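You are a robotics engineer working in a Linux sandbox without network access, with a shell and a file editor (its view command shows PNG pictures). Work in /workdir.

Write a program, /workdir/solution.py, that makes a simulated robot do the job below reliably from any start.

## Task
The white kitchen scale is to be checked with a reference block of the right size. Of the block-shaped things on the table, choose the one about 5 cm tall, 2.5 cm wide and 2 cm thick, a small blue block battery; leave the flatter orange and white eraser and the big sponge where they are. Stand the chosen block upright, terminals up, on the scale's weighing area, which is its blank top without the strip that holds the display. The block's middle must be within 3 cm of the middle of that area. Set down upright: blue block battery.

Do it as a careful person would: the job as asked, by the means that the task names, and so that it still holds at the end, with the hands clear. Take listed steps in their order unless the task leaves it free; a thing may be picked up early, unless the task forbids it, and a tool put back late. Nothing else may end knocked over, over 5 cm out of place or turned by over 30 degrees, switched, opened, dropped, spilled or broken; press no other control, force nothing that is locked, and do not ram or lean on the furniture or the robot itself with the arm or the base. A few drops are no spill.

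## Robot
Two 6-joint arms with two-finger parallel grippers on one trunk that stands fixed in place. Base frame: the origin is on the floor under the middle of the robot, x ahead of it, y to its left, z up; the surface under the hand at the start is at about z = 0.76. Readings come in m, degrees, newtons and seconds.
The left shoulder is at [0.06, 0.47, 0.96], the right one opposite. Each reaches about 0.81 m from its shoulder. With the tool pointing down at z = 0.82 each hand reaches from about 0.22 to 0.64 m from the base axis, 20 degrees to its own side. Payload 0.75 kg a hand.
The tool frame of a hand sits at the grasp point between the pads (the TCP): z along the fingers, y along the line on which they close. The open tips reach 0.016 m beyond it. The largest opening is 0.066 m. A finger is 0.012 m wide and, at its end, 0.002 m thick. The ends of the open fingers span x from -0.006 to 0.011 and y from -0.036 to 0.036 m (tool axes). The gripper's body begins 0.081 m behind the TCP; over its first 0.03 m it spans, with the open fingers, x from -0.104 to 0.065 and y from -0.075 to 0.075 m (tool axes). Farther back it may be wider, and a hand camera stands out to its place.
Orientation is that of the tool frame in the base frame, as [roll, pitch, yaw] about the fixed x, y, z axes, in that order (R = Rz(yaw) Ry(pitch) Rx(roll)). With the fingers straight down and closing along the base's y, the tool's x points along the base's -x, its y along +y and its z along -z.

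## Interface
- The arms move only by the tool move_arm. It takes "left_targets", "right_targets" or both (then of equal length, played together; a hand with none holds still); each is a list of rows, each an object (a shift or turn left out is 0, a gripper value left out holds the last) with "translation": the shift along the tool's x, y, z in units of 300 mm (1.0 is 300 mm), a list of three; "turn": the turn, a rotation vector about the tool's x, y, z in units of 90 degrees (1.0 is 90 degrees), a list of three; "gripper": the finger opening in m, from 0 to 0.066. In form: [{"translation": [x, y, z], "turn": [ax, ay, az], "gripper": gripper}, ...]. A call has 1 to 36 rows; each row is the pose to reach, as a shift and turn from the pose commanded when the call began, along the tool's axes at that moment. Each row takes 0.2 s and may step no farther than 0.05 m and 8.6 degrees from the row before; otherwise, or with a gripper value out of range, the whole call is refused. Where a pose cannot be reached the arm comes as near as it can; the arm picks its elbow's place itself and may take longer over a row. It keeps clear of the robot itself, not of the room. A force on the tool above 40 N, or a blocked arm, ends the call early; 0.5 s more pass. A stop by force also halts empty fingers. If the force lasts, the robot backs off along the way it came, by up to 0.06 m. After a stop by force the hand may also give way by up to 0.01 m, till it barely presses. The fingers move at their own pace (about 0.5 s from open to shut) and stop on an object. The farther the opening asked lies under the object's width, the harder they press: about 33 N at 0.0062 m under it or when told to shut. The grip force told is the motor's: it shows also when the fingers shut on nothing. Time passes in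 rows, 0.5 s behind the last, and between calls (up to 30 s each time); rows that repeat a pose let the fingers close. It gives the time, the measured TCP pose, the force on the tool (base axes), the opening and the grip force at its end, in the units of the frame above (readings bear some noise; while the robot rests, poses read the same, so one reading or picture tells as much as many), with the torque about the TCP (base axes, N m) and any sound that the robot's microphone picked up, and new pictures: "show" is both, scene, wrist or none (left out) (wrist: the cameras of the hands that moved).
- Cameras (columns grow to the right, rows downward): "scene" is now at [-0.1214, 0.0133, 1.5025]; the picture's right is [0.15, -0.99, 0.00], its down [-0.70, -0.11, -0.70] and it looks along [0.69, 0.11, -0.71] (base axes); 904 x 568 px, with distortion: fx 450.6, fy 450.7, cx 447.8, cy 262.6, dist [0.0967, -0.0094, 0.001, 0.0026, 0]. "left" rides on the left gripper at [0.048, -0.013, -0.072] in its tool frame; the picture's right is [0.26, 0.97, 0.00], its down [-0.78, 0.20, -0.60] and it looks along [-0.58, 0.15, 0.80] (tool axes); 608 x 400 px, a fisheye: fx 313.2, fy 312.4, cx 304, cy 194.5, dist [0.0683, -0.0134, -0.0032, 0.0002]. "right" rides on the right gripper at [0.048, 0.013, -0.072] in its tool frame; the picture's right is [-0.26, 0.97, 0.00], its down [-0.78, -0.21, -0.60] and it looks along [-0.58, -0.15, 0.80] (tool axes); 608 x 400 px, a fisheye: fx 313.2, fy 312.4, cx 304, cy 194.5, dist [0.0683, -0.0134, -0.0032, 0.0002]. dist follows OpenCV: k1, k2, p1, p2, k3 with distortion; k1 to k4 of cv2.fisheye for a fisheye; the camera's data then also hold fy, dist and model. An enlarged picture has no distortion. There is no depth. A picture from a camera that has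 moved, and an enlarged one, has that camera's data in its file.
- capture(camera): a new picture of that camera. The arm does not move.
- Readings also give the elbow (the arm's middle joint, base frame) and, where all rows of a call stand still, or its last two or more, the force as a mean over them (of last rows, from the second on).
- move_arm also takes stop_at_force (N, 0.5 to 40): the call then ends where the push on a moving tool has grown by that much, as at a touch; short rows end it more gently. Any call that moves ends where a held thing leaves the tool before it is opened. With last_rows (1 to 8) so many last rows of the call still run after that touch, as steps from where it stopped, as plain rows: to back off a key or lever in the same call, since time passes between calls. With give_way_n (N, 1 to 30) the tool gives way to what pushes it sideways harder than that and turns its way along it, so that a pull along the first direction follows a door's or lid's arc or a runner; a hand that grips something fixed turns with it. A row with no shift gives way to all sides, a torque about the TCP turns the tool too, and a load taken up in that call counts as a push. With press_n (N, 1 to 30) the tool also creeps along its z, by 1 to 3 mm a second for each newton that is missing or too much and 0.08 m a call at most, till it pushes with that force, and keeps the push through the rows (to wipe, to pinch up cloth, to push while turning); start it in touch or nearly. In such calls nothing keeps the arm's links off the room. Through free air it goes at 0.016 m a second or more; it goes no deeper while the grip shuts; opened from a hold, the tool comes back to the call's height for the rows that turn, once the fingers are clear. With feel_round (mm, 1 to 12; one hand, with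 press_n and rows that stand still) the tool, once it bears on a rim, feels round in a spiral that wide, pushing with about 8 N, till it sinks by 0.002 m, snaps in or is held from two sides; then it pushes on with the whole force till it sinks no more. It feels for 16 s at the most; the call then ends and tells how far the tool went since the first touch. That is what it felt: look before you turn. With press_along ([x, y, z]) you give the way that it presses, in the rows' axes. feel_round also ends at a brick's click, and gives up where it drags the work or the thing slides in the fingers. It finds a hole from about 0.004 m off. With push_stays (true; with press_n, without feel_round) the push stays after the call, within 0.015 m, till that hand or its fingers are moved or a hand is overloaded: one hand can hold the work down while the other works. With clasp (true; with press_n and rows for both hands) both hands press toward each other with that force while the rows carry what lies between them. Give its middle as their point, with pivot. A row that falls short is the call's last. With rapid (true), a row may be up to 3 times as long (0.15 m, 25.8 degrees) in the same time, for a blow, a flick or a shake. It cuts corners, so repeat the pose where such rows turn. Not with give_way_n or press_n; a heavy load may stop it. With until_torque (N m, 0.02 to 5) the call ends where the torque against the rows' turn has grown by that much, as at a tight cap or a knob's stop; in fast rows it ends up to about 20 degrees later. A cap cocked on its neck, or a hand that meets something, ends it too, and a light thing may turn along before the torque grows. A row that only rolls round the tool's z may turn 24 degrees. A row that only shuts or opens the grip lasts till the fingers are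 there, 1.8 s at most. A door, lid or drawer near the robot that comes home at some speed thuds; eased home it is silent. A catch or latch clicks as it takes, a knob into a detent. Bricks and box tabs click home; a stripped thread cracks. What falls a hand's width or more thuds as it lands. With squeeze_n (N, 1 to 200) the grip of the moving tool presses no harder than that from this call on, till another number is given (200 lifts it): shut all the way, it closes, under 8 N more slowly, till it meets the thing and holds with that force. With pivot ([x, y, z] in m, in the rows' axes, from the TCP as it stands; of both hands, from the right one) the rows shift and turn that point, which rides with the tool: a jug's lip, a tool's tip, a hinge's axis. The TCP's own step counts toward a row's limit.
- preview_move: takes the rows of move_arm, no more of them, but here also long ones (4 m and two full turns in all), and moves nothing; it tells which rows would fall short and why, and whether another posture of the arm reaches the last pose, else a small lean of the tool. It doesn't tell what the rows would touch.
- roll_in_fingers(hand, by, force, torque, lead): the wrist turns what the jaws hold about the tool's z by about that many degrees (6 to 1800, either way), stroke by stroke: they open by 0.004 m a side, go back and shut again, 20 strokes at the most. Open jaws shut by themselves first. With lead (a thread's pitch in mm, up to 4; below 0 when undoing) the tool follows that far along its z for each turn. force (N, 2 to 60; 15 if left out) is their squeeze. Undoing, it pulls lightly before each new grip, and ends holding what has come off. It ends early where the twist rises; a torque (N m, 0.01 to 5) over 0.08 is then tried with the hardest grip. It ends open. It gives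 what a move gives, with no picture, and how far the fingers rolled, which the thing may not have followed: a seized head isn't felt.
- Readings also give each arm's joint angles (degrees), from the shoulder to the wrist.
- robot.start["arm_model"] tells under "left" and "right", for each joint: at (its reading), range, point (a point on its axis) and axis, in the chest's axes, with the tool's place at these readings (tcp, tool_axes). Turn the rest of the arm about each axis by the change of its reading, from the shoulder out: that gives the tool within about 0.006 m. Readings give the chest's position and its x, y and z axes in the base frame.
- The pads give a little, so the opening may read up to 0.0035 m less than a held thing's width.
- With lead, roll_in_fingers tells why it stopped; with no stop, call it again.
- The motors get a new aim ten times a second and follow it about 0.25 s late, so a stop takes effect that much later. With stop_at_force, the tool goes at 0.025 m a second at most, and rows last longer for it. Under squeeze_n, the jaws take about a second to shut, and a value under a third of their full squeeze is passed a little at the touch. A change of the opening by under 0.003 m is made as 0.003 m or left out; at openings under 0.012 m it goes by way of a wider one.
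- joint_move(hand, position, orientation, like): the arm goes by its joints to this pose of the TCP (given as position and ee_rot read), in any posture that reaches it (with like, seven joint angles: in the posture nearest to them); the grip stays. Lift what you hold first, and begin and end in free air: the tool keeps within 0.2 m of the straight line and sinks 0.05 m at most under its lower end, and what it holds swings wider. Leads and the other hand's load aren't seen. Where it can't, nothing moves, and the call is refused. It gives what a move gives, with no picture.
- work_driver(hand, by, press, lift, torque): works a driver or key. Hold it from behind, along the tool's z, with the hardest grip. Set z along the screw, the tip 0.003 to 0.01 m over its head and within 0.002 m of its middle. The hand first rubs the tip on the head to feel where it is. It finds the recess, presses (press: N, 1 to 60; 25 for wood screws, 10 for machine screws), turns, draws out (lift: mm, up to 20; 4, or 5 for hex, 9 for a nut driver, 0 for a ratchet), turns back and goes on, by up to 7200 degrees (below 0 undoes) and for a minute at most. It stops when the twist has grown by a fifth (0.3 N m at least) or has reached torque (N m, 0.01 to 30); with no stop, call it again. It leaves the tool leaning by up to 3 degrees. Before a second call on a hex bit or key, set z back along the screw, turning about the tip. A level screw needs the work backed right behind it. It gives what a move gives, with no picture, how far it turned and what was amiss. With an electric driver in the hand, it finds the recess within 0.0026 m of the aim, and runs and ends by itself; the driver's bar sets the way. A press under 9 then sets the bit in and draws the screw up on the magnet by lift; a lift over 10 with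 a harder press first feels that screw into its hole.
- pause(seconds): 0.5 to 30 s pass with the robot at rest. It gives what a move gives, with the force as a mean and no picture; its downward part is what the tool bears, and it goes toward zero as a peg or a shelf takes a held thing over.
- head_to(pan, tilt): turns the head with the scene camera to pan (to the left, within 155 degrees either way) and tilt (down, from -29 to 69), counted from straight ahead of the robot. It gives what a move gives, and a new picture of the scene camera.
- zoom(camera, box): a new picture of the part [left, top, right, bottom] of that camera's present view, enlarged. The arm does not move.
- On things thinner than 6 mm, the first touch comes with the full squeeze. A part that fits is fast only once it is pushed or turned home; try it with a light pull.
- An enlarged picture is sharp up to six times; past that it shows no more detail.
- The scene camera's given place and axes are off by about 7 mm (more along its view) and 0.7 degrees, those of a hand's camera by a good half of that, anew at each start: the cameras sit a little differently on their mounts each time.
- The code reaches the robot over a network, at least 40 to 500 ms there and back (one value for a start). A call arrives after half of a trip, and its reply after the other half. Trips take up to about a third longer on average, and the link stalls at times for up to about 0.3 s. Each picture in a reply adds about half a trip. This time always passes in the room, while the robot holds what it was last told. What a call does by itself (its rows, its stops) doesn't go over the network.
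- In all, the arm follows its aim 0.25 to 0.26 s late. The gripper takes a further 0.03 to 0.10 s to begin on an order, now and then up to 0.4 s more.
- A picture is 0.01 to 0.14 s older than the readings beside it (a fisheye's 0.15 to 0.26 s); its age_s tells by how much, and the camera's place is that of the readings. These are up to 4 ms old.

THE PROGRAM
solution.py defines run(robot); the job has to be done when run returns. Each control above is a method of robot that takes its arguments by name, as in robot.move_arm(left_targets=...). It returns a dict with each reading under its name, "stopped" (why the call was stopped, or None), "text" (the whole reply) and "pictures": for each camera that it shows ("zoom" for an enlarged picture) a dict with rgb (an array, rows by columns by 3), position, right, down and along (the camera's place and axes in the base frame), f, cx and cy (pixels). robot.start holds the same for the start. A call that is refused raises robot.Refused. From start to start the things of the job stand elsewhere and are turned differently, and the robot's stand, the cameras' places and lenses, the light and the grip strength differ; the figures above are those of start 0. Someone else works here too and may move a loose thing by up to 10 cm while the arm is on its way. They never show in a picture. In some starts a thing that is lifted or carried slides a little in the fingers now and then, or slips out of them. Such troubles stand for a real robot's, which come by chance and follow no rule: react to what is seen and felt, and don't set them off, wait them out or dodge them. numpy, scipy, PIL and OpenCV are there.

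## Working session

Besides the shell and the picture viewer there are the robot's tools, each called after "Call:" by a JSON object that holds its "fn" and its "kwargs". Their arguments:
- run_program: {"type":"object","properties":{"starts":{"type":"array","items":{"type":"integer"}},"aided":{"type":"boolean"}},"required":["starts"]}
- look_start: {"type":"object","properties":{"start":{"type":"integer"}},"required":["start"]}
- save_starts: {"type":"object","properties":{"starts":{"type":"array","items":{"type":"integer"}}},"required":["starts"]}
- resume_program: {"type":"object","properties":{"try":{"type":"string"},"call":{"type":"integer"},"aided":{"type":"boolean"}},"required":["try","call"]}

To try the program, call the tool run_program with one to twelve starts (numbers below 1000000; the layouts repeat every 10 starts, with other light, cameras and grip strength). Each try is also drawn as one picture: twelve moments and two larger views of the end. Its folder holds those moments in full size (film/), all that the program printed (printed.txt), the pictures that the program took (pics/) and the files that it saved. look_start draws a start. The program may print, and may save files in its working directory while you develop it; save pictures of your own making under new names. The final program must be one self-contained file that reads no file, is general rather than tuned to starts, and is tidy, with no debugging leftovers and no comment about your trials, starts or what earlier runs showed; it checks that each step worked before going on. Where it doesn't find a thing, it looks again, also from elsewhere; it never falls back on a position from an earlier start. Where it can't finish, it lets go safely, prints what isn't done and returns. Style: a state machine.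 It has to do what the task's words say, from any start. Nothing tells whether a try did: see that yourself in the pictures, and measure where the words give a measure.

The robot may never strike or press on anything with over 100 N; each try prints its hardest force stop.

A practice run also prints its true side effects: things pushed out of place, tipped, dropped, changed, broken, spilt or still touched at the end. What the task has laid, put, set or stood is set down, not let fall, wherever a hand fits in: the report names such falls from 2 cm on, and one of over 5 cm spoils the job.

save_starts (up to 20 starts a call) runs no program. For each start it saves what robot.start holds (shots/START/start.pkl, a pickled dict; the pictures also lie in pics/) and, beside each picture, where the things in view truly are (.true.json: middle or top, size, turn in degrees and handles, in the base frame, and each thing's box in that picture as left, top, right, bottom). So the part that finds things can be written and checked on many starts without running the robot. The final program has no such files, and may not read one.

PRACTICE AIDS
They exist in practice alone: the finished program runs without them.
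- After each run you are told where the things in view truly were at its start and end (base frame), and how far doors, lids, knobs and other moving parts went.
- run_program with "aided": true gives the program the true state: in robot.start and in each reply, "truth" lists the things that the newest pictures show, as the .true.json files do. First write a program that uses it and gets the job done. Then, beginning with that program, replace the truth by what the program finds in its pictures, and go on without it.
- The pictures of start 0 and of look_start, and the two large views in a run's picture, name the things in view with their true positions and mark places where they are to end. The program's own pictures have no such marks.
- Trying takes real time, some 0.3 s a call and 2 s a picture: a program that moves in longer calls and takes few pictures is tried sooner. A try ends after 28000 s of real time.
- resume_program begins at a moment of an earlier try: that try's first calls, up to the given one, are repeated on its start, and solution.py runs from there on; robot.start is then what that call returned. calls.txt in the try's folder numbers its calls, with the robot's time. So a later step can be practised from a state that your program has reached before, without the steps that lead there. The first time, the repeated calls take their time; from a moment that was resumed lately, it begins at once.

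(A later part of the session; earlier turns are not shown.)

```bash
cd /workdir; head -110 runs/011_start11/out.txt | cut -c1-210; echo ....; grep -E '^\[(carry|set_down|put_back)|goal|tilt' runs/011_start11/out.txt | cut -c1-170 | sed -n 8,50p
```

```text
     mismatch 1 alt 120 
[survey] t=4.9 cpu=3.2 left q=[-11, -5, 103, 0, 84, 0] gap=0.0659 bat=[422, 158, 783] x85 z[-0.0, 0.0, 1.0] T[0.42, 0.166, 0.784] y85.0 t0
   scale [422, -56, 776] x-0 z[0.0, 0.0, 1.0] [0.42, -0.05, 0.769]
[judge] t=4.9 cpu=0.0 left q=[-11, -5, 103, 0, 84, 0] gap=0.0659 bat=[422, 158, 783] x85 z[-0.0, 0.0, 1.0] T[0.42, 0.166, 0.784] y85.0 t0
[plan] t=4.9 cpu=0.4 left q=[-11, -5, 103, 0, 84, 0] gap=0.0659 bat=[422, 158, 783] x85 z[-0.0, 0.0, 1.0] T[0.42, 0.166, 0.784] y85.0 t0
   tilt 22 mount-low w 17 at [0. 0. 3.] err [0. 0. 0. 0. 0. 0.] [0. 0. 0.]
     move n=12 z=988.7 e=[-0.1 -0.6  3.2] dq=[-0.  -0.3 -0.3 -0.   0.2 -0.3]
     fit plate d=[-7.9  4.6  3.4] [-1.4  2.4  2.4] seen 1.00 m 0.69 -> [414, -51, 779] x2 z[0.04, 0.03, 1.0] 
[calibrate] t=12.4 cpu=2.1 left q=[-56, 19, 85, 0, 56, 0] gap=0.0659 bat=[422, 158, 783] x85 z[-0.0, 0.0, 1.0] T[0.42, 0.166, 0.784] y85.0 t0
[plan] t=12.4 cpu=0.4 left q=[-56, 19, 85, 0, 56, 0] gap=0.0659 bat=[422, 158, 783] x85 z[-0.0, 0.0, 1.0] T[0.42, 0.166, 0.784] y85.0 t0
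   tilt 22 mount-low w 17 at [0. 0. 3.] err [-0.3  0.5  0.   1.9 -0.7  1.8] [ 2.2 -4.5 -0.2]
     move n=11 z=850.3 e=[-0.8 -1.4 -0.1] dq=[-0.1  0.4 -0.7 -0.2  0.6 -0.1]
     fit bat d=[ 1.6  5.8 -7.2] [ 0.6 -0.1 -0.8] seen 1.00 m 0.88 -> [423, 164, 775] x84 z[-0.0, -0.01, 1.0] T[0.42, 0.166, 0.784] y85.0 t0
     mismatch 11 alt 199 [ 10.5 207.4 199.2  70.4]
[approach] t=18.6 cpu=1.4 left q=[-49, 56, 51, 14, 89, 41] gap=0.0659 bat=[422, 158, 783] x85 z[-0.0, 0.0, 1.0] T[0.42, 0.166, 0.784] y85.0 t0
   tilt 22 mount-low w 17 at [0. 0. 3.] err [-0.4 -0.  -0.1  1.6  0.   1.7] [ 3.3 -8.1  0.1]
     move n=3 z=830.1 e=[ 1.8 -1.7  1.1] dq=[-0.1  0.1 -0.4  0.1  0.1  0.1]
     fit bat d=[ 0.8  1.1 -0.9] [-0.  0.  0.] seen 1.00 m 0.85 -> [423, 161, 781] x85 z[0.0, -0.01, 1.0] T[0.42, 0.166, 0.784] y85.0 t0
[line_up] t=21.8 cpu=0.5 left q=[-48, 56, 56, 15, 84, 41] gap=0.0659 bat=[422, 158, 783] x85 z[-0.0, 0.0, 1.0] T[0.42, 0.166, 0.784] y85.0 t0
     move n=5 z=784.3 e=[ 0.3 -0.9  0.5] dq=[-0.  -0.3  0.3  0.1 -0.5 -0. ]
     fit bat d=[2.3 1.1 0.2] [-0.2  0.1  0.3] seen 1.00 m 0.66 -> [426, 162, 781] x85 z[0.0, -0.0, 1.0] T[0.42, 0.166, 0.784] y85.0 t0
     fit bat d=[ 0.8 -0.   0.8] [-1.6  0.8  0.4] seen 1.00 m 0.85 -> [426, 162, 782] x85 z[0.01, 0.02, 1.0] T[0.422, 0.166, 0.784] y85.0 t2
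[grip] t=27.9 cpu=1.2 left q=[-47, 58, 63, 16, 75, 40] gap=0.0164 bat=[422, 158, 783] x85 z[-0.0, 0.0, 1.0] T[0.422, 0.166, 0.784] y85.0 t2
     move n=2 z=814.2 e=[-1.   0.8 -2.7] dq=[ 0.1  0.1  0.4 -0.2 -0.4 -0.1]
     fit bat d=[-0.2  0.3  0.6] [-0.4  0.1  0.1] seen 1.00 m 0.91 -> [425, 162, 813] x85 z[0.02, 0.03, 1.0] T[0.421, 0.167, 0.815] y85.0 t1
[carry] t=30.2 cpu=0.6 left q=[-46, 55, 63, 15, 79, 41] gap=0.0164 bat=[422, 158, 783] x85 z[-0.0, 0.0, 1.0] T[0.421, 0.167, 0.815] y85.0 t1
   goal [440, -56, 801] x0 z[0.0, 0.0, 1.0]
     move n=17 z=821.3 e=[ 0.1  1.6 -4.8] dq=[ 0.1  0.3  0.3  0.1 -0.2 -0.2]
     fit bat d=[ 0.3 -0.2 -0.1] [0.1 0.4 0. ] seen 1.00 m 0.77 -> [440, -54, 820] x1 z[0.04, -0.02, 1.0] T[0.434, -0.048, 0.821] y2.0 t1
[carry] t=35.4 cpu=1.7 left q=[-60, 76, 20, 19, 74, 114] gap=0.0164 bat=[422, 158, 783] x85 z[-0.0, 0.0, 1.0] T[0.434, -0.048, 0.821] y2.0 t1
   goal [440, -56, 801] x0 z[0.0, 0.0, 1.0]
     move n=16 z=806.8 e=[-0.   1.5 -1.4] dq=[ 0.1  0.1  0.1  0.2  0.  -0.2]
     fit bat d=[-0.3 -0.7 -0.4] [ 2.  -1.  -0.1] seen 1.00 m 0.80 -> [344, 129, 805] x60 z[0.01, -0.02, 1.0] T[0.339, 0.133, 0.807] y60.0 t4
[carry] t=42.8 cpu=2.9 left q=[-59, 47, 79, 20, 68, 48] gap=0.0164 bat=[422, 158, 783] x85 z[-0.0, 0.0, 1.0] T[0.339, 0.133, 0.807] y60.0 t4
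   goal [344, 128, 783] x60 z[0.0, 0.0, 1.0]
     move n=3 z=808.5 e=[-0.2  0.4 -0. ] dq=[ 0.   0.  -0.1 -0.1  0.2  0.1]
     fit bat d=[ 0.   0.2 -0.7] [ 0.2 -0.  -0.1] seen 1.00 m 0.77 -> [344, 129, 806] x60 z[0.03, 0.02, 1.0] T[0.339, 0.133, 0.808] y60.0 t2
[carry] t=47.8 cpu=3.5 left q=[-58, 46, 80, 19, 66, 50] gap=0.0164 bat=[422, 158, 783] x85 z[-0.0, 0.0, 1.0] T[0.339, 0.133, 0.808] y60.0 t2
   goal [344, 128, 783] x60 z[0.0, 0.0, 1.0]
     move n=3 z=809.4 e=[-0.   0.8  0.2] dq=[ 0.1  0.  -0.   0.   0.1 -0.1]
     fit bat d=[ 0.2 -0.2  0.3] [ 0.   0.1 -0. ] seen 1.00 m 0.81 -> [344, 129, 807] x60 z[0.03, 0.02, 1.0] T[0.339, 0.133, 0.809] y60.0 t1
[carry] t=53.6 cpu=3.0 left q=[-58, 46, 80, 19, 66, 50] gap=0.0164 bat=[422, 158, 783] x85 z[-0.0, 0.0, 1.0] T[0.339, 0.133, 0.809] y60.0 t1
   goal [344, 128, 783] x60 z[0.0, 0.0, 1.0]
     move n=3 z=810.0 e=[0.3 0.3 1. ] dq=[ 0.1 -0.2  0.   0.   0.2 -0. ]
     fit bat d=[ 0.   0.2 -0.2] [ 0.2 -0.1 -0.1] seen 1.00 m 0.81 -> [344, 129, 808] x60 z[0.02, 0.02, 1.0] T[0.339, 0.133, 0.809] y60.0 t1
[carry] t=58.1 cpu=2.9 left q=[-58, 46, 80, 19, 66, 50] gap=0.0164 bat=[422, 158, 783] x85 z[-0.0, 0.0, 1.0] T[0.339, 0.133, 0.809] y60.0 t1
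   goal [344, 128, 783] x60 z[0.0, 0.0, 1.0]
     move n=3 z=809.6 e=[-0.1  0.4  0.4] dq=[ 0.  -0.1  0.1 -0.  -0.   0.1]
     fit bat d=[-0.2 -0.1  0.2] [-0.   0.2 -0.1] seen 1.00 m 0.75 -> [344, 128, 807] x60 z[0.03, 0.02, 1.0] T[0.339, 0.133, 0.809] y60.0 t1
[carry] t=63.2 cpu=2.9 left q=[-58, 46, 80, 18, 66, 50] gap=0.0164 bat=[422, 158, 783] x85 z[-0.0, 0.0, 1.0] T[0.339, 0.133, 0.809] y60.0 t1
   goal [344, 128, 783] x60 z[0.0, 0.0, 1.0]
     move n=3 z=808.7 e=[-0.6  0.9 -0.3] dq=[ 0.  -0.2  0.2 -0.1 -0.2  0.2]
     fit bat d=[-0.3 -0.2 -0. ] [-0.   0.2 -0.1] seen 1.00 m 0.84 -> [343, 129, 806] x60 z[0.03, 0.02, 1.0] T[0.338, 0.134, 0.808] y60.0 t1
[carry] t=67.9 cpu=2.6 left q=[-58, 46, 80, 18, 66, 50] gap=0.0164 bat=[422, 158, 783] x85 z[-0.0, 0.0, 1.0] T[0.339, 0.133, 0.808] y60.0 t1
   goal [344, 128, 783] x60 z[0.0, 0.0, 1.0]
     move n=3 z=808.7 e=[-0.3  0.1 -0.3] dq=[ 0.  -0.1  0.1 -0.2 -0.2  0.3]
     fit bat d=[0.4 0.1 0. ] [ 0.   0.1 -0.1] seen 1.00 m 0.82 -> [344, 128, 806] x60 z[0.03, 0.02, 1.0] T[0.339, 0.133, 0.808] y60.0 t1
[carry] t=72.8 cpu=3.0 left q=[-58, 46, 80, 18, 66, 50] gap=0.0164 bat=[422, 158, 783] x85 z[-0.0, 0.0, 1.0] T[0.339, 0.133, 0.808] y60.0 t1
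   goal [344, 128, 783] x60 z[0.0, 0.0, 1.0]
     move n=3 z=808.7 e=[ 0.4  0.  -0.3] dq=[ 0.2 -0.  -0.  -0.3 -0.2  0.4]
     fit bat d=[ 0.   0.  -0.1] [ 0.1 -0.1 -0.1] seen 1.00 m 0.78 -> [344, 128, 806] x60 z[0.03, 0.02, 1.0] T[0.339, 0.133, 0.808] y60.0 t1
[carry] t=77.7 cpu=2.8 left q=[-58, 46, 80, 18, 66, 50] gap=0.0164 bat=[422, 158, 783] x85 z[-0.0, 0.0, 1.0] T[0.339, 0.133, 0.808] y60.0 t1
   goal [344, 128, 783] x60 z[0.0, 0.0, 1.0]
     move n=3 z=808.5 e=[ 0.3 -0.3 -0.6] dq=[ 0.1  0.1 -0.1 -0.2 -0.1  0.3]
     fit bat d=[-0.  -0.  -0.2] [ 0.1 -0.1 -0.1] seen 1.00 m 0.83 -> [344, 128, 806] x60 z[0.03, 0.02, 1.0] T[0.339, 0.132, 0.808] y60.0 t1
[carry] t=82.7 cpu=3.0 left q=[-58, 46, 80, 18, 66, 50] gap=0.0164 bat=[422, 158, 783] x85 z[-0.0, 0.0, 1.0] T[0.339, 0.132, 0.808] y60.0 t1
   goal [344, 128, 783] x60 z[0.0, 0.0, 1.0]
     move n=3 z=809.1 e=[-0.4 -1.  -0.1] dq=[-0.2  0.2 -0.3 -0.   0.3 -0. ]
     fit bat d=[-0.1  0.2 -0.1] [ 0.2 -0.1 -0.1] seen 1.00 m 0.76 -> [344, 127, 806] x60 z[0.02, 0.02, 1.0] T[0.338, 0.132, 0.808] y60.0 t1
[carry] t=87.3 cpu=2.8 left q=[-58, 46, 80, 18, 66, 50] gap=0.0164 bat=[422, 158, 783] x85 z[-0.0, 0.0, 1.0] T[0.338, 0.132, 0.808] y60.0 t1
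   goal [344, 128, 783] x60 z[0.0, 0.0, 1.0]
     move n=3 z=809.6 e=[-0.1  0.4  0.3] dq=[ 0.1  0.  -0.2 -0.3  0.3  0.2]
     fit bat d=[ 0.2 -0.3  0.3] [-0.1  0.3 -0.1] seen 1.00 m 0.80 -> [344, 128, 807] x60 z[0.03, 0.02, 1.0] T[0.339, 0.133, 0.809] y60.0 t1
[carry] t=92.5 cpu=3.2 left q=[-58, 46, 80, 18, 66, 50] gap=0.0164 bat=[422, 158, 783] x85 z[-0.0, 0.0, 1.0] T[0.339, 0.133, 0.809] y60.0 t1
   goal [344, 128, 783] x60 z[0.0, 0.0, 1.0]
     move n=3 z=810.8 e=[-0.1 -1.3  1.7] dq=[-0.  -0.1 -0.2 -0.2  0.1 -0.2]
     fit bat d=[-0.1  0.1 -0.1] [-0.   0.2 -0.1] seen 1.00 m 0.81 -> [344, 127, 808] x61 z[0.02, 0.03, 1.0] T[0.339, 0.132, 0.81] y60.0 t1
[carry] t=97.3 cpu=2.7 left q=[-58, 46, 80, 18, 66, 49] gap=0.0164 bat=[422, 158, 783] x85 z[-0.0, 0.0, 1.0] T[0.339, 0.132, 0.81] y60.0 t1
   goal [344, 128, 783] x60 z[0.0, 0.0, 1.0]
     move n=3 z=808.8 e=[-0.6 -0.9 -0.3] dq=[-0.1  0.  -0.  -0.1 -0.2  0.1]
     fit bat d=[-0.1 -0.2  0. ] [ 0.1 -0.  -0.1] seen 1.00 m 0.81 -> [343, 127, 806] x60 z[0.02, 0.02, 1.0] T[0.338, 0.132, 0.808] y60.0 t1
[carry] t=102.6 cpu=3.7 left q=[-58, 46, 80, 18, 66, 50] gap=0.0164 bat=[422, 158, 783] x85 z[-0.0, 0.0, 1.0] T[0.338, 0.132, 0.808] y60.0 t1
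   goal [344, 128, 783] x60 z[0.0, 0.0, 1.0]
     move n=3 z=807.8 e=[-0.2  0.3 -1.3] dq=[ 0.   0.2 -0.  -0.   0.   0.2]
     fit bat d=[-0.2  0.2 -0.2] [ 0.   0.1 -0.1] seen 1.00 m 0.79 -> [344, 128, 805] x60 z[0.03, 0.02, 1.0] T[0.339, 0.133, 0.807] y60.0 t1
[carry] t=108.0 cpu=3.1 left q=[-58, 46, 80, 18, 66, 50] gap=0.0164 bat=[422, 158, 783] x85 z[-0.0, 0.0, 1.0] T[0.339, 0.133, 0.807] y60.0 t1
   goal [344, 128, 783] x60 z[0.0, 0.0, 1.0]
     move n=3 z=808.4 e=[-0.2  1.3 -0.9] dq=[ 0.1  0.   0.2  0.  -0.1 -0.2]
     fit bat d=[ 0.1 -0.1  0.1] [ 0.1 -0.1 -0.1] seen 1.00 m 0.74 -> [344, 129, 806] x61 z[0.02, 0.02, 1.0] T[0.339, 0.134, 0.808] y60.0 t1
[carry] t=113.3 cpu=3.5 left q=[-58, 46, 80, 19, 66, 49] gap=0.0164 bat=[422, 158, 783] x85 z[-0.0, 0.0, 1.0] T[0.339, 0.134, 0.808] y60.0 t1
   goal [344, 128, 783] x60 z[0.0, 0.0, 1.0]
     move n=3 z=811.0 e=[-1.  -0.5  1.8] dq=[-0.1 -0.2 -0.  -0.2  0.2  0.1]
     fit bat d=[ 0.2  0.2 -0.1] [-0.2 -0.1 -0.1] seen 1.00 m 0.77 -> [343, 128, 808] x60 z[0.02, 0.02, 1.0] T[0.338, 0.132, 0.81] y60.0 t1
[carry] t=118.4 cpu=2.9 left q=[-58, 46, 80, 18, 66, 50] gap=0.0164 bat=[422, 158, 783] x85 z[-0.0, 0.0, 1.0] T[0.338, 0.132, 0.81] y60.0 t1
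   goal [344, 128, 783] x60 z[0.0, 0.0, 1.0]
     move n=3 z=811.4 e=[-0.6 -0.6  2.2] dq=[-0.  -0.2 -0.  -0.2  0.1  0.2]
     fit bat d=[-0.1  0.  -0.2] [ 0.1  0.1 -0.1] seen 1.00 m 0.77 -> [343, 127, 809] x60 z[0.03, 0.02, 1.0] T[0.338, 0.132, 0.81] y60.0 t1
[carry] t=123.2 cpu=2.7 left q=[-58, 46, 80, 18, 66, 50] gap=0.0164 bat=[422, 158, 783] x85 z[-0.0, 0.0, 1.0] T[0.338, 0.132, 0.81] y60.0 t1
   goal [344, 128, 783] x60 z[0.0, 0.0, 1.0]
     move n=3 z=810.6 e=[-0.7 -0.5  1.2] dq=[-0.1 -0.1 -0.1 -0.1  0.2  0.2]
     fit bat d=[-0.2 -0.   0.1] [ 0.   0.1 -0.1] seen 1.00 m 0.81 -> [343, 128, 808] x60 z[0.03, 0.02, 1.0] T[0.338, 0.132, 0.81] y60.0 t1
[carry] t=127.8 cpu=2.4 left q=[-58, 46, 80, 18, 66, 50] gap=0.0164 bat=[422, 158, 783] x85 z[-0.0, 0.0, 1.0] T[0.338, 0.132, 0.81] y60.0 t1
   goal [344, 128, 783] x60 z[0.0, 0.0, 1.0]
     move n=3 z=809.7 e=[-0.7 -0.9  0.4] dq=[-0.1 -0.  -0.1 -0.1  0.2  0.2]
     fit bat d=[-0.2 -0.1  0.1] [ 0.2  0.  -0.1] seen 1.00 m 0.81 -> [343, 127, 807] x60 z[0.03, 0.02, 1.0] T[0.338, 0.132, 0.809] y60.0 t1
[carry] t=132.4 cpu=2.6 left q=[-58, 46, 80, 18, 66, 50] gap=0.0164 bat=[422, 158, 783] x85 z[-0.0, 0.0, 1.0] T[0.338, 0.132, 0.809] y60.0 t1
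   goal [344, 128, 783] x60 z[0.0, 0.0, 1.0]
     move n=3 z=807.8 e=[-0.3 -0.2 -1.4] dq=[-0.1  0.1  0.1  0.1 -0.2  0.1]
     fit bat d=[ 0.1 -0.  -0.1] [-0.1  0.2 -0. ] seen 1.00 m 0.77 -> [344, 128, 805] x60 z[0.03, 0.02, 1.0] T[0.339, 0.133, 0.807] y60.0 t1
[carry] t=136.9 cpu=2.9 left q=[-58, 46, 80, 18, 65, 50] gap=0.0164 bat=[422, 158, 783] x85 z[-0.0, 0.0, 1.0] T[0.339, 0.133, 0.807] y60.0 t1
....
[carry] t=42.8 cpu=2.9 left q=[-59, 47, 79, 20, 68, 48] gap=0.0164 bat=[422, 158, 783] x85 z[-0.0, 0.0, 1.0] T[0.339, 0.133, 0.807] y60.0 t4
   goal [344, 128, 783] x60 z[0.0, 0.0, 1.0]
[carry] t=47.8 cpu=3.5 left q=[-58, 46, 80, 19, 66, 50] gap=0.0164 bat=[422, 158, 783] x85 z[-0.0, 0.0, 1.0] T[0.339, 0.133, 0.808] y60.0 t2
   goal [344, 128, 783] x60 z[0.0, 0.0, 1.0]
[carry] t=53.6 cpu=3.0 left q=[-58, 46, 80, 19, 66, 50] gap=0.0164 bat=[422, 158, 783] x85 z[-0.0, 0.0, 1.0] T[0.339, 0.133, 0.809] y60.0 t1
   goal [344, 128, 783] x60 z[0.0, 0.0, 1.0]
[carry] t=58.1 cpu=2.9 left q=[-58, 46, 80, 19, 66, 50] gap=0.0164 bat=[422, 158, 783] x85 z[-0.0, 0.0, 1.0] T[0.339, 0.133, 0.809] y60.0 t1
   goal [344, 128, 783] x60 z[0.0, 0.0, 1.0]
[carry] t=63.2 cpu=2.9 left q=[-58, 46, 80, 18, 66, 50] gap=0.0164 bat=[422, 158, 783] x85 z[-0.0, 0.0, 1.0] T[0.339, 0.133, 0.809] y60.0 t1
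   goal [344, 128, 783] x60 z[0.0, 0.0, 1.0]
[carry] t=67.9 cpu=2.6 left q=[-58, 46, 80, 18, 66, 50] gap=0.0164 bat=[422, 158, 783] x85 z[-0.0, 0.0, 1.0] T[0.339, 0.133, 0.808] y60.0 t1
   goal [344, 128, 783] x60 z[0.0, 0.0, 1.0]
[carry] t=72.8 cpu=3.0 left q=[-58, 46, 80, 18, 66, 50] gap=0.0164 bat=[422, 158, 783] x85 z[-0.0, 0.0, 1.0] T[0.339, 0.133, 0.808] y60.0 t1
   goal [344, 128, 783] x60 z[0.0, 0.0, 1.0]
[carry] t=77.7 cpu=2.8 left q=[-58, 46, 80, 18, 66, 50] gap=0.0164 bat=[422, 158, 783] x85 z[-0.0, 0.0, 1.0] T[0.339, 0.133, 0.808] y60.0 t1
   goal [344, 128, 783] x60 z[0.0, 0.0, 1.0]
[carry] t=82.7 cpu=3.0 left q=[-58, 46, 80, 18, 66, 50] gap=0.0164 bat=[422, 158, 783] x85 z[-0.0, 0.0, 1.0] T[0.339, 0.132, 0.808] y60.0 t1
   goal [344, 128, 783] x60 z[0.0, 0.0, 1.0]
[carry] t=87.3 cpu=2.8 left q=[-58, 46, 80, 18, 66, 50] gap=0.0164 bat=[422, 158, 783] x85 z[-0.0, 0.0, 1.0] T[0.338, 0.132, 0.808] y60.0 t1
   goal [344, 128, 783] x60 z[0.0, 0.0, 1.0]
[carry] t=92.5 cpu=3.2 left q=[-58, 46, 80, 18, 66, 50] gap=0.0164 bat=[422, 158, 783] x85 z[-0.0, 0.0, 1.0] T[0.339, 0.133, 0.809] y60.0 t1
   goal [344, 128, 783] x60 z[0.0, 0.0, 1.0]
[carry] t=97.3 cpu=2.7 left q=[-58, 46, 80, 18, 66, 49] gap=0.0164 bat=[422, 158, 783] x85 z[-0.0, 0.0, 1.0] T[0.339, 0.132, 0.81] y60.0 t1
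   goal [344, 128, 783] x60 z[0.0, 0.0, 1.0]
[carry] t=102.6 cpu=3.7 left q=[-58, 46, 80, 18, 66, 50] gap=0.0164 bat=[422, 158, 783] x85 z[-0.0, 0.0, 1.0] T[0.338, 0.132, 0.808] y60.0 t1
   goal [344, 128, 783] x60 z[0.0, 0.0, 1.0]
[carry] t=108.0 cpu=3.1 left q=[-58, 46, 80, 18, 66, 50] gap=0.0164 bat=[422, 158, 783] x85 z[-0.0, 0.0, 1.0] T[0.339, 0.133, 0.807] y60.0 t1
   goal [344, 128, 783] x60 z[0.0, 0.0, 1.0]
[carry] t=113.3 cpu=3.5 left q=[-58, 46, 80, 19, 66, 49] gap=0.0164 bat=[422, 158, 783] x85 z[-0.0, 0.0, 1.0] T[0.339, 0.134, 0.808] y60.0 t1
   goal [344, 128, 783] x60 z[0.0, 0.0, 1.0]
[carry] t=118.4 cpu=2.9 left q=[-58, 46, 80, 18, 66, 50] gap=0.0164 bat=[422, 158, 783] x85 z[-0.0, 0.0, 1.0] T[0.338, 0.132, 0.81] y60.0 t1
   goal [344, 128, 783] x60 z[0.0, 0.0, 1.0]
[carry] t=123.2 cpu=2.7 left q=[-58, 46, 80, 18, 66, 50] gap=0.0164 bat=[422, 158, 783] x85 z[-0.0, 0.0, 1.0] T[0.338, 0.132, 0.81] y60.0 t1
   goal [344, 128, 783] x60 z[0.0, 0.0, 1.0]
[carry] t=127.8 cpu=2.4 left q=[-58, 46, 80, 18, 66, 50] gap=0.0164 bat=[422, 158, 783] x85 z[-0.0, 0.0, 1.0] T[0.338, 0.132, 0.81] y60.0 t1
   goal [344, 128, 783] x60 z[0.0, 0.0, 1.0]
[carry] t=132.4 cpu=2.6 left q=[-58, 46, 80, 18, 66, 50] gap=0.0164 bat=[422, 158, 783] x85 z[-0.0, 0.0, 1.0] T[0.338, 0.132, 0.809] y60.0 t1
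   goal [344, 128, 783] x60 z[0.0, 0.0, 1.0]
[carry] t=136.9 cpu=2.9 left q=[-58, 46, 80, 18, 65, 50] gap=0.0164 bat=[422, 158, 783] x85 z[-0.0, 0.0, 1.0] T[0.339, 0.133, 0.807] y60.0 t1
   goal [344, 128, 783] x60 z[0.0, 0.0, 1.0]
[carry] t=141.8 cpu=2.9 left q=[-58, 46, 80, 18, 66, 50] gap=0.0164 bat=[422, 158, 783] x85 z[-0.0, 0.0, 1.0] T[0.34, 0.134, 0.807] y60.0 t1
   goal [344, 128, 783] x60 z[0.0, 0.0, 1.0]
[carry] t=146.9 cpu=3.1 left q=[-58, 46, 80, 18, 65, 50] gap=0.0164 bat=[422, 158, 783] x85 z[-0.0, 0.0, 1.0] T[0.34, 0.131, 0.808] y60.0 t1
```

```bash
cd /workdir; cat runs/011_start5/out.txt | cut -c1-210 | grep -v slow
```

```text
     mismatch 95 alt 299 
[survey] t=4.5 cpu=3.8 left q=[-11, -5, 103, 0, 84, 0] gap=0.0659 bat=[432, 176, 783] x-113 z[-0.0, -0.01, 1.0] T[0.421, 0.17, 0.784] y-112.0 t0
   scale [426, -143, 776] x-1 z[0.0, 0.0, 1.0] [0.42, -0.15, 0.769]
[judge] t=4.5 cpu=0.0 left q=[-11, -5, 103, 0, 84, 0] gap=0.0659 bat=[432, 176, 783] x-113 z[-0.0, -0.01, 1.0] T[0.421, 0.17, 0.784] y-112.0 t0
[plan] t=4.5 cpu=7.7 left q=[-11, -5, 103, 0, 84, 0] gap=0.0659 bat=[432, 176, 783] x-113 z[-0.0, -0.01, 1.0] T[0.421, 0.17, 0.784] y-112.0 t0
   tilt 0 cam-low w 17 at [0. 0. 3.] err [0. 0. 0. 0. 0. 0.] [0. 0. 0.]
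     move n=14 z=986.7 e=[-4.4 -1.2  1.2] dq=[-0.4 -0.2  0.1 -0.   0.2 -0.6]
     fit plate d=[-7.4 -0.6 -3. ] [ 2.2 -2.6 -2.1] seen 1.00 m 0.97 -> [419, -143, 772] x-3 z[-0.05, -0.04, 1.0] 
[calibrate] t=20.2 cpu=1.9 left q=[-60, 33, 65, 0, 62, -1] gap=0.0659 bat=[432, 176, 783] x-113 z[-0.0, -0.01, 1.0] T[0.421, 0.17, 0.784] y-112.0 t0
[plan] t=20.2 cpu=3.7 left q=[-60, 33, 65, 0, 62, -1] gap=0.0659 bat=[432, 176, 783] x-113 z[-0.0, -0.01, 1.0] T[0.421, 0.17, 0.784] y-112.0 t0
   tilt 0 mount-low w 17 at [0. 0. 3.] err [ 1.2 -0.   0.  -2.7 -0.6 -0.8] [ 5.3  4.3 -0.1]
     move n=17 z=856.6 e=[ 2.4 -0.6  0.9] dq=[-0.   0.3 -0.6  0.4  0.3 -0.3]
     fit bat d=[-1.2  6.5  3.1] [ 0.3  0.5 -1.1] seen 1.00 m 0.80 -> [431, 182, 786] x-114 z[0.01, -0.01, 1.0] T[0.421, 0.17, 0.784] y-112.0 t0
     mismatch 27 alt 152 [ 26.9 152.2 153.6  73.5]
[approach] t=30.4 cpu=4.5 left q=[-41, 42, 74, 3, 65, 74] gap=0.0659 bat=[432, 176, 783] x-113 z[-0.0, -0.01, 1.0] T[0.421, 0.17, 0.784] y-112.0 t0
   tilt 0 mount-low w 17 at [0. 0. 3.] err [ 0.9  0.1 -0.  -2.8 -1.2 -1.3] [ 6.1  4.6 -0.5]
     move n=2 z=836.7 e=[1.2 0.2 0.8] dq=[ 0.2  0.  -0.3 -0.1  0.3  0.5]
     fit bat d=[ 0.  -0.1 -0.4] [-0.1 -0.2  0.3] seen 1.00 m 0.79 -> [432, 178, 785] x-113 z[-0.0, -0.0, 1.0] T[0.421, 0.17, 0.784] y-112.0 t0
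[line_up] t=36.5 cpu=0.5 left q=[-40, 43, 76, 3, 62, 76] gap=0.0659 bat=[432, 176, 783] x-113 z[-0.0, -0.01, 1.0] T[0.421, 0.17, 0.784] y-112.0 t0
     move n=4 z=786.4 e=[ 0.3  1.7 -1.1] dq=[ 0.2  0.   0.2 -0.1 -0.2  0.2]
     fit bat d=[-1.  -0.1 -1.8] [-0.1 -0.5  0.3] seen 1.00 m 0.80 -> [431, 178, 783] x-113 z[-0.01, 0.0, 1.0] T[0.421, 0.17, 0.784] y-112.0 t0
     fit bat d=[-3.1  0.6  1.1] [ 0.4  0.4 -0.7] seen 1.00 m 0.77 -> [428, 179, 784] x-114 z[0.0, -0.01, 1.0] T[0.418, 0.17, 0.784] y-111.0 t0
[grip] t=42.2 cpu=1.0 left q=[-40, 48, 78, 3, 55, 75] gap=0.0166 bat=[432, 176, 783] x-113 z[-0.0, -0.01, 1.0] T[0.418, 0.17, 0.784] y-111.0 t0
     move n=2 z=815.9 e=[-0.4  0.1  1.1] dq=[-0.  -0.1  0.1  0.   0.2 -0. ]
     fit bat d=[ 0.1 -0.2 -0.1] [-0.7  0.1 -0.2] seen 1.00 m 0.86 -> [428, 178, 815] x-114 z[0.0, 0.0, 1.0] T[0.418, 0.17, 0.815] y-111.0 t0
[carry] t=44.2 cpu=0.7 left q=[-40, 45, 78, 3, 59, 75] gap=0.0166 bat=[432, 176, 783] x-113 z[-0.0, -0.01, 1.0] T[0.418, 0.17, 0.815] y-111.0 t0
   goal [432, 52, 783] x-120 z[0.0, 0.0, 1.0]
     move n=9 z=808.6 e=[2.5 1.5 0.7] dq=[ 0.4 -0.1  0.2 -0.1 -0.3 -0.2]
     fit bat d=[ 0.2  0.2 -0.2] [ 0.3 -0.4 -0.4] seen 1.00 m 0.90 -> [435, 54, 807] x-120 z[-0.0, -0.01, 1.0] T[0.424, 0.046, 0.808] y-117.0 t0
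[carry] t=47.8 cpu=2.2 left q=[-50, 64, 43, 3, 74, 72] gap=0.0166 bat=[432, 176, 783] x-113 z[-0.0, -0.01, 1.0] T[0.424, 0.046, 0.808] y-117.0 t0
   goal [432, 52, 783] x-120 z[0.0, 0.0, 1.0]
     move n=2 z=794.5 e=[ 0.6  0.5 -1.7] dq=[ 0.   0.1  0.   0.1 -0.2 -0.2]
     fit bat d=[ 0.3 -0.2  0.2] [-0.1 -0.2 -0.3] seen 1.00 m 0.93 -> [433, 51, 783] x-121 z[-0.0, -0.0, 1.0] T[0.422, 0.044, 0.784] y-118.0 t0
[set_down] t=58.2 cpu=0.4 left q=[-50, 66, 44, 3, 71, 72] gap=0.0525 bat=[432, 52, 783] x-120 z[0.0, 0.0, 1.0] T[0.422, 0.044, 0.784] y-118.0 t0
     move n=6 z=849.0 e=[ 0.6 -1.1  1.7] dq=[ 0.  -0.1 -0.2  0.  -0.1 -0.2]
[withdraw] t=60.3 cpu=0.0 left q=[-50, 61, 41, 3, 79, 72] gap=0.0525 bat=[432, 52, 783] x-120 z[0.0, 0.0, 1.0] T[0.422, 0.044, 0.784] y-118.0 t0
     move n=17 z=1027.5 e=[-1.8 -0.6 -2.5] dq=[-0.1 -0.2  0.5 -0.1 -0.3 -0.1]
     mismatch 59 alt 284 
[survey] t=66.9 cpu=2.9 left q=[-11, -6, 104, 0, 84, 1] gap=0.0655 bat=[431, 49, 783] x-119 z[-0.0, -0.0, 1.0] T[0.422, 0.044, 0.784] y-118.0 t0
   scale [426, -143, 776] x-1 z[0.0, 0.0, 1.0] [0.42, -0.15, 0.769]
[judge] t=66.9 cpu=0.0 left q=[-11, -6, 104, 0, 84, 1] gap=0.0655 bat=[431, 49, 783] x-119 z[-0.0, -0.0, 1.0] T[0.422, 0.044, 0.784] y-118.0 t0
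[plan] t=66.9 cpu=0.2 right q=[11, -5, 103, 0, 84, 0] gap=0.0659 bat=[431, 49, 783] x-119 z[-0.0, -0.0, 1.0] T[0.422, 0.044, 0.784] y-118.0 t0
   tilt 15 cam-low w 17 at [0. 0. 3.] err [0. 0. 0. 0. 0. 0.] [0. 0. 0.]
     move n=9 z=984.6 e=[ 1.2  0.7 -0.9] dq=[-0.1  0.4 -0.1  0.1 -0.2  0. ]
     fit plate d=[ 9.3 -3.7 -4.1] [-4.6 -4.2  6.6] seen 1.00 m 0.79 -> [435, -147, 771] x6 z[-0.08, 0.08, 0.99] 
[calibrate] t=72.9 cpu=1.9 right q=[42, -8, 115, 0, 53, 0] gap=0.0659 bat=[431, 49, 783] x-119 z[-0.0, -0.0, 1.0] T[0.422, 0.044, 0.784] y-118.0 t0
[plan] t=72.9 cpu=0.2 right q=[42, -8, 115, 0, 53, 0] gap=0.0659 bat=[431, 49, 783] x-119 z[-0.0, -0.0, 1.0] T[0.422, 0.044, 0.784] y-118.0 t0
   tilt 15 cam-low w 17 at [0. 0. 3.] err [-0.7 -0.5 -0.3  4.6  0.6  4.8] [-1.7 -2.8  0.4]
     move n=18 z=852.5 e=[-1.1  0.4 -0.6] dq=[ 0.1  0.3 -0.4  0.   0.5 -0.1]
     fit bat d=[-12.   10.2   0.4] [-0.  -0.1 -0.2] seen 1.00 m 0.96 -> [419, 59, 783] x-119 z[-0.01, -0.0, 1.0] T[0.422, 0.044, 0.784] y-118.0 t0
     mismatch 19 alt 146 [ 19.1 145.7 145.7  64.5]
[approach] t=79.9 cpu=0.9 right q=[54, 65, 35, -2, 65, -13] gap=0.0659 bat=[431, 49, 783] x-119 z[-0.0, -0.0, 1.0] T[0.422, 0.044, 0.784] y-118.0 t0
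   tilt 15 cam-low w 17 at [0. 0. 3.] err [-2.1 -0.5 -0.2  5.3  0.7  2.8] [-0.8 -2.5  0.3]
     move n=3 z=832.8 e=[-0.5  0.7  1.2] dq=[ 0.1  0.2 -0.8  0.1  0.7 -0.3]
     fit bat d=[ 0.2  0.7 -0.5] [-0.4 -0.4 -0.6] seen 1.00 m 0.94 -> [430, 52, 782] x-119 z[-0.01, 0.0, 1.0] T[0.422, 0.044, 0.784] y-118.0 t0
[line_up] t=82.4 cpu=0.6 right q=[56, 68, 33, -3, 64, -11] gap=0.0659 bat=[431, 49, 783] x-119 z[-0.0, -0.0, 1.0] T[0.422, 0.044, 0.784] y-118.0 t0
     move n=5 z=785.0 e=[-0.6  0.9  0.2] dq=[ 0.1  0.1 -0.2  0.1  0.1  0.2]
     fit bat d=[0.2 0.3 0.4] [-0.1 -0.1 -0.3] seen 1.00 m 0.76 -> [430, 52, 782] x-120 z[-0.01, 0.0, 1.0] T[0.422, 0.044, 0.784] y-118.0 t0
     fit bat d=[ 0.6 -0.9  0.3] [-0.7 -0.3 -0.5] seen 1.00 m 0.95 -> [431, 51, 782] x-120 z[-0.02, 0.02, 1.0] T[0.423, 0.043, 0.784] y-119.0 t1
[grip] t=88.3 cpu=0.9 right q=[57, 76, 26, -4, 63, -9] gap=0.0166 bat=[431, 49, 783] x-119 z[-0.0, -0.0, 1.0] T[0.423, 0.043, 0.784] y-119.0 t1
     move n=2 z=822.4 e=[0.4 0.2 4.8] dq=[-0.1 -0.4 -0.1  0.1  0.2 -0.3]
     fit bat d=[0.2 0.1 0.4] [ 0.3 -0.3 -0.5] seen 1.00 m 0.84 -> [431, 51, 820] x-120 z[-0.02, 0.01, 1.0] T[0.424, 0.043, 0.822] y-119.0 t1
[carry] t=90.3 cpu=0.5 right q=[56, 73, 24, -4, 67, -9] gap=0.0166 bat=[431, 49, 783] x-119 z[-0.0, -0.0, 1.0] T[0.424, 0.043, 0.822] y-119.0 t1
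   goal [444, -143, 801] x-140 z[0.0, 0.0, 1.0]
     move n=14 z=831.3 e=[ -7.1 186.6   4.1] dq=[ 12.8  28.  -53.8   1.3  24.6  -7.2]
[carry] t=92.4 cpu=0.0 right q=[56, 71, 27, -4, 66, -9] gap=0.0166 bat=[431, 49, 783] x-119 z[-0.0, -0.0, 1.0] T[0.43, 0.036, 0.83] y-120.0 t1
   goal [444, -143, 801] x-140 z[0.0, 0.0, 1.0]
>> Setback in carry: stopped in row 4 (right hand): the force on the tool passed its limit at 40 N (the readings are from after the stop); the commanded pose is now the measured one
[recover] t=92.4 cpu=0.0 right q=[56, 71, 27, -4, 66, -9] gap=0.0166 bat=[431, 49, 783] x-119 z[-0.0, -0.0, 1.0] T[0.43, 0.036, 0.83] y-120.0 t1
     move n=13 z=833.6 e=[4.1 4.8 6.5] dq=[-0.  -0.3 -0.4  0.4 -0.8 -0.7]
     fit bat d=[ 0.2 -0.2 -0.2] [ 0.1 -0.3 -0.5] seen 1.00 m 0.89 -> [448, -138, 831] x-141 z[-0.03, -0.01, 1.0] T[0.439, -0.144, 0.834] y-139.0 t1
[carry] t=95.9 cpu=1.9 right q=[43, 43, 81, -5, 40, -2] gap=0.0166 bat=[431, 49, 783] x-119 z[-0.0, -0.0, 1.0] T[0.439, -0.144, 0.834] y-139.0 t1
   goal [444, -143, 801] x-140 z[0.0, 0.0, 1.0]
     move n=2 z=822.6 e=[2.9 3.1 7.3] dq=[-0.1 -0.6 -0.4  0.3 -0.2 -0.1]
     fit bat d=[-0.5 -0.1 -0. ] [-0.1  0.  -0.4] seen 1.00 m 0.96 -> [444, -140, 818] x-141 z[-0.0, -0.0, 1.0] T[0.435, -0.145, 0.821] y-140.0 t0
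[set_down] t=103.8 cpu=0.6 right q=[43, 44, 81, -5, 40, -2] gap=0.0525 bat=[444, -143, 801] x-140 z[0.0, 0.0, 1.0] T[0.435, -0.145, 0.802] y-140.0 t0
     move n=6 z=886.1 e=[0.3 1.1 3.8] dq=[-0.  -0.4  0.1  0.4 -0.3 -0.4]
[withdraw] t=106.0 cpu=0.0 right q=[43, 35, 82, -5, 47, -2] gap=0.0525 bat=[444, -143, 801] x-140 z[0.0, 0.0, 1.0] T[0.435, -0.145, 0.802] y-140.0 t0
     move n=12 z=1026.1 e=[ 0.1 -3.  -3.9] dq=[-1.1 -0.3  1.   0.5 -1.3 -1.4]
     mismatch 66 alt 303 
[survey] t=111.3 cpu=3.1 right q=[11, -6, 103, 0, 83, -1] gap=0.0659 bat=[441, -139, 801] x-141 z[-0.01, -0.0, 1.0] T[0.435, -0.145, 0.802] y-140.0 t0
   scale [426, -143, 776] x-1 z[0.0, 0.0, 1.0] [0.42, -0.15, 0.769]
>> Done: the battery stands on the scale, 5 mm from the middle of the weighing area.
[judge] t=111.3 cpu=0.0 right q=[11, -6, 103, 0, 83, -1] gap=0.0659 bat=[441, -139, 801] x-141 z[-0.01, -0.0, 1.0] T[0.435, -0.145, 0.802] y-140.0 t0
left lag [[-0.06, -4.65, -0.94, -0.2, -0.37, -0.08], [0.19, -0.69, 0.08, -0.0, 0.4, -0.01]]
right lag [[0.2, -4.41, -0.37, -0.4, -0.23, -0.16], [0.06, -0.58, -0.23, 0.2, 0.7, 0.5]]
```

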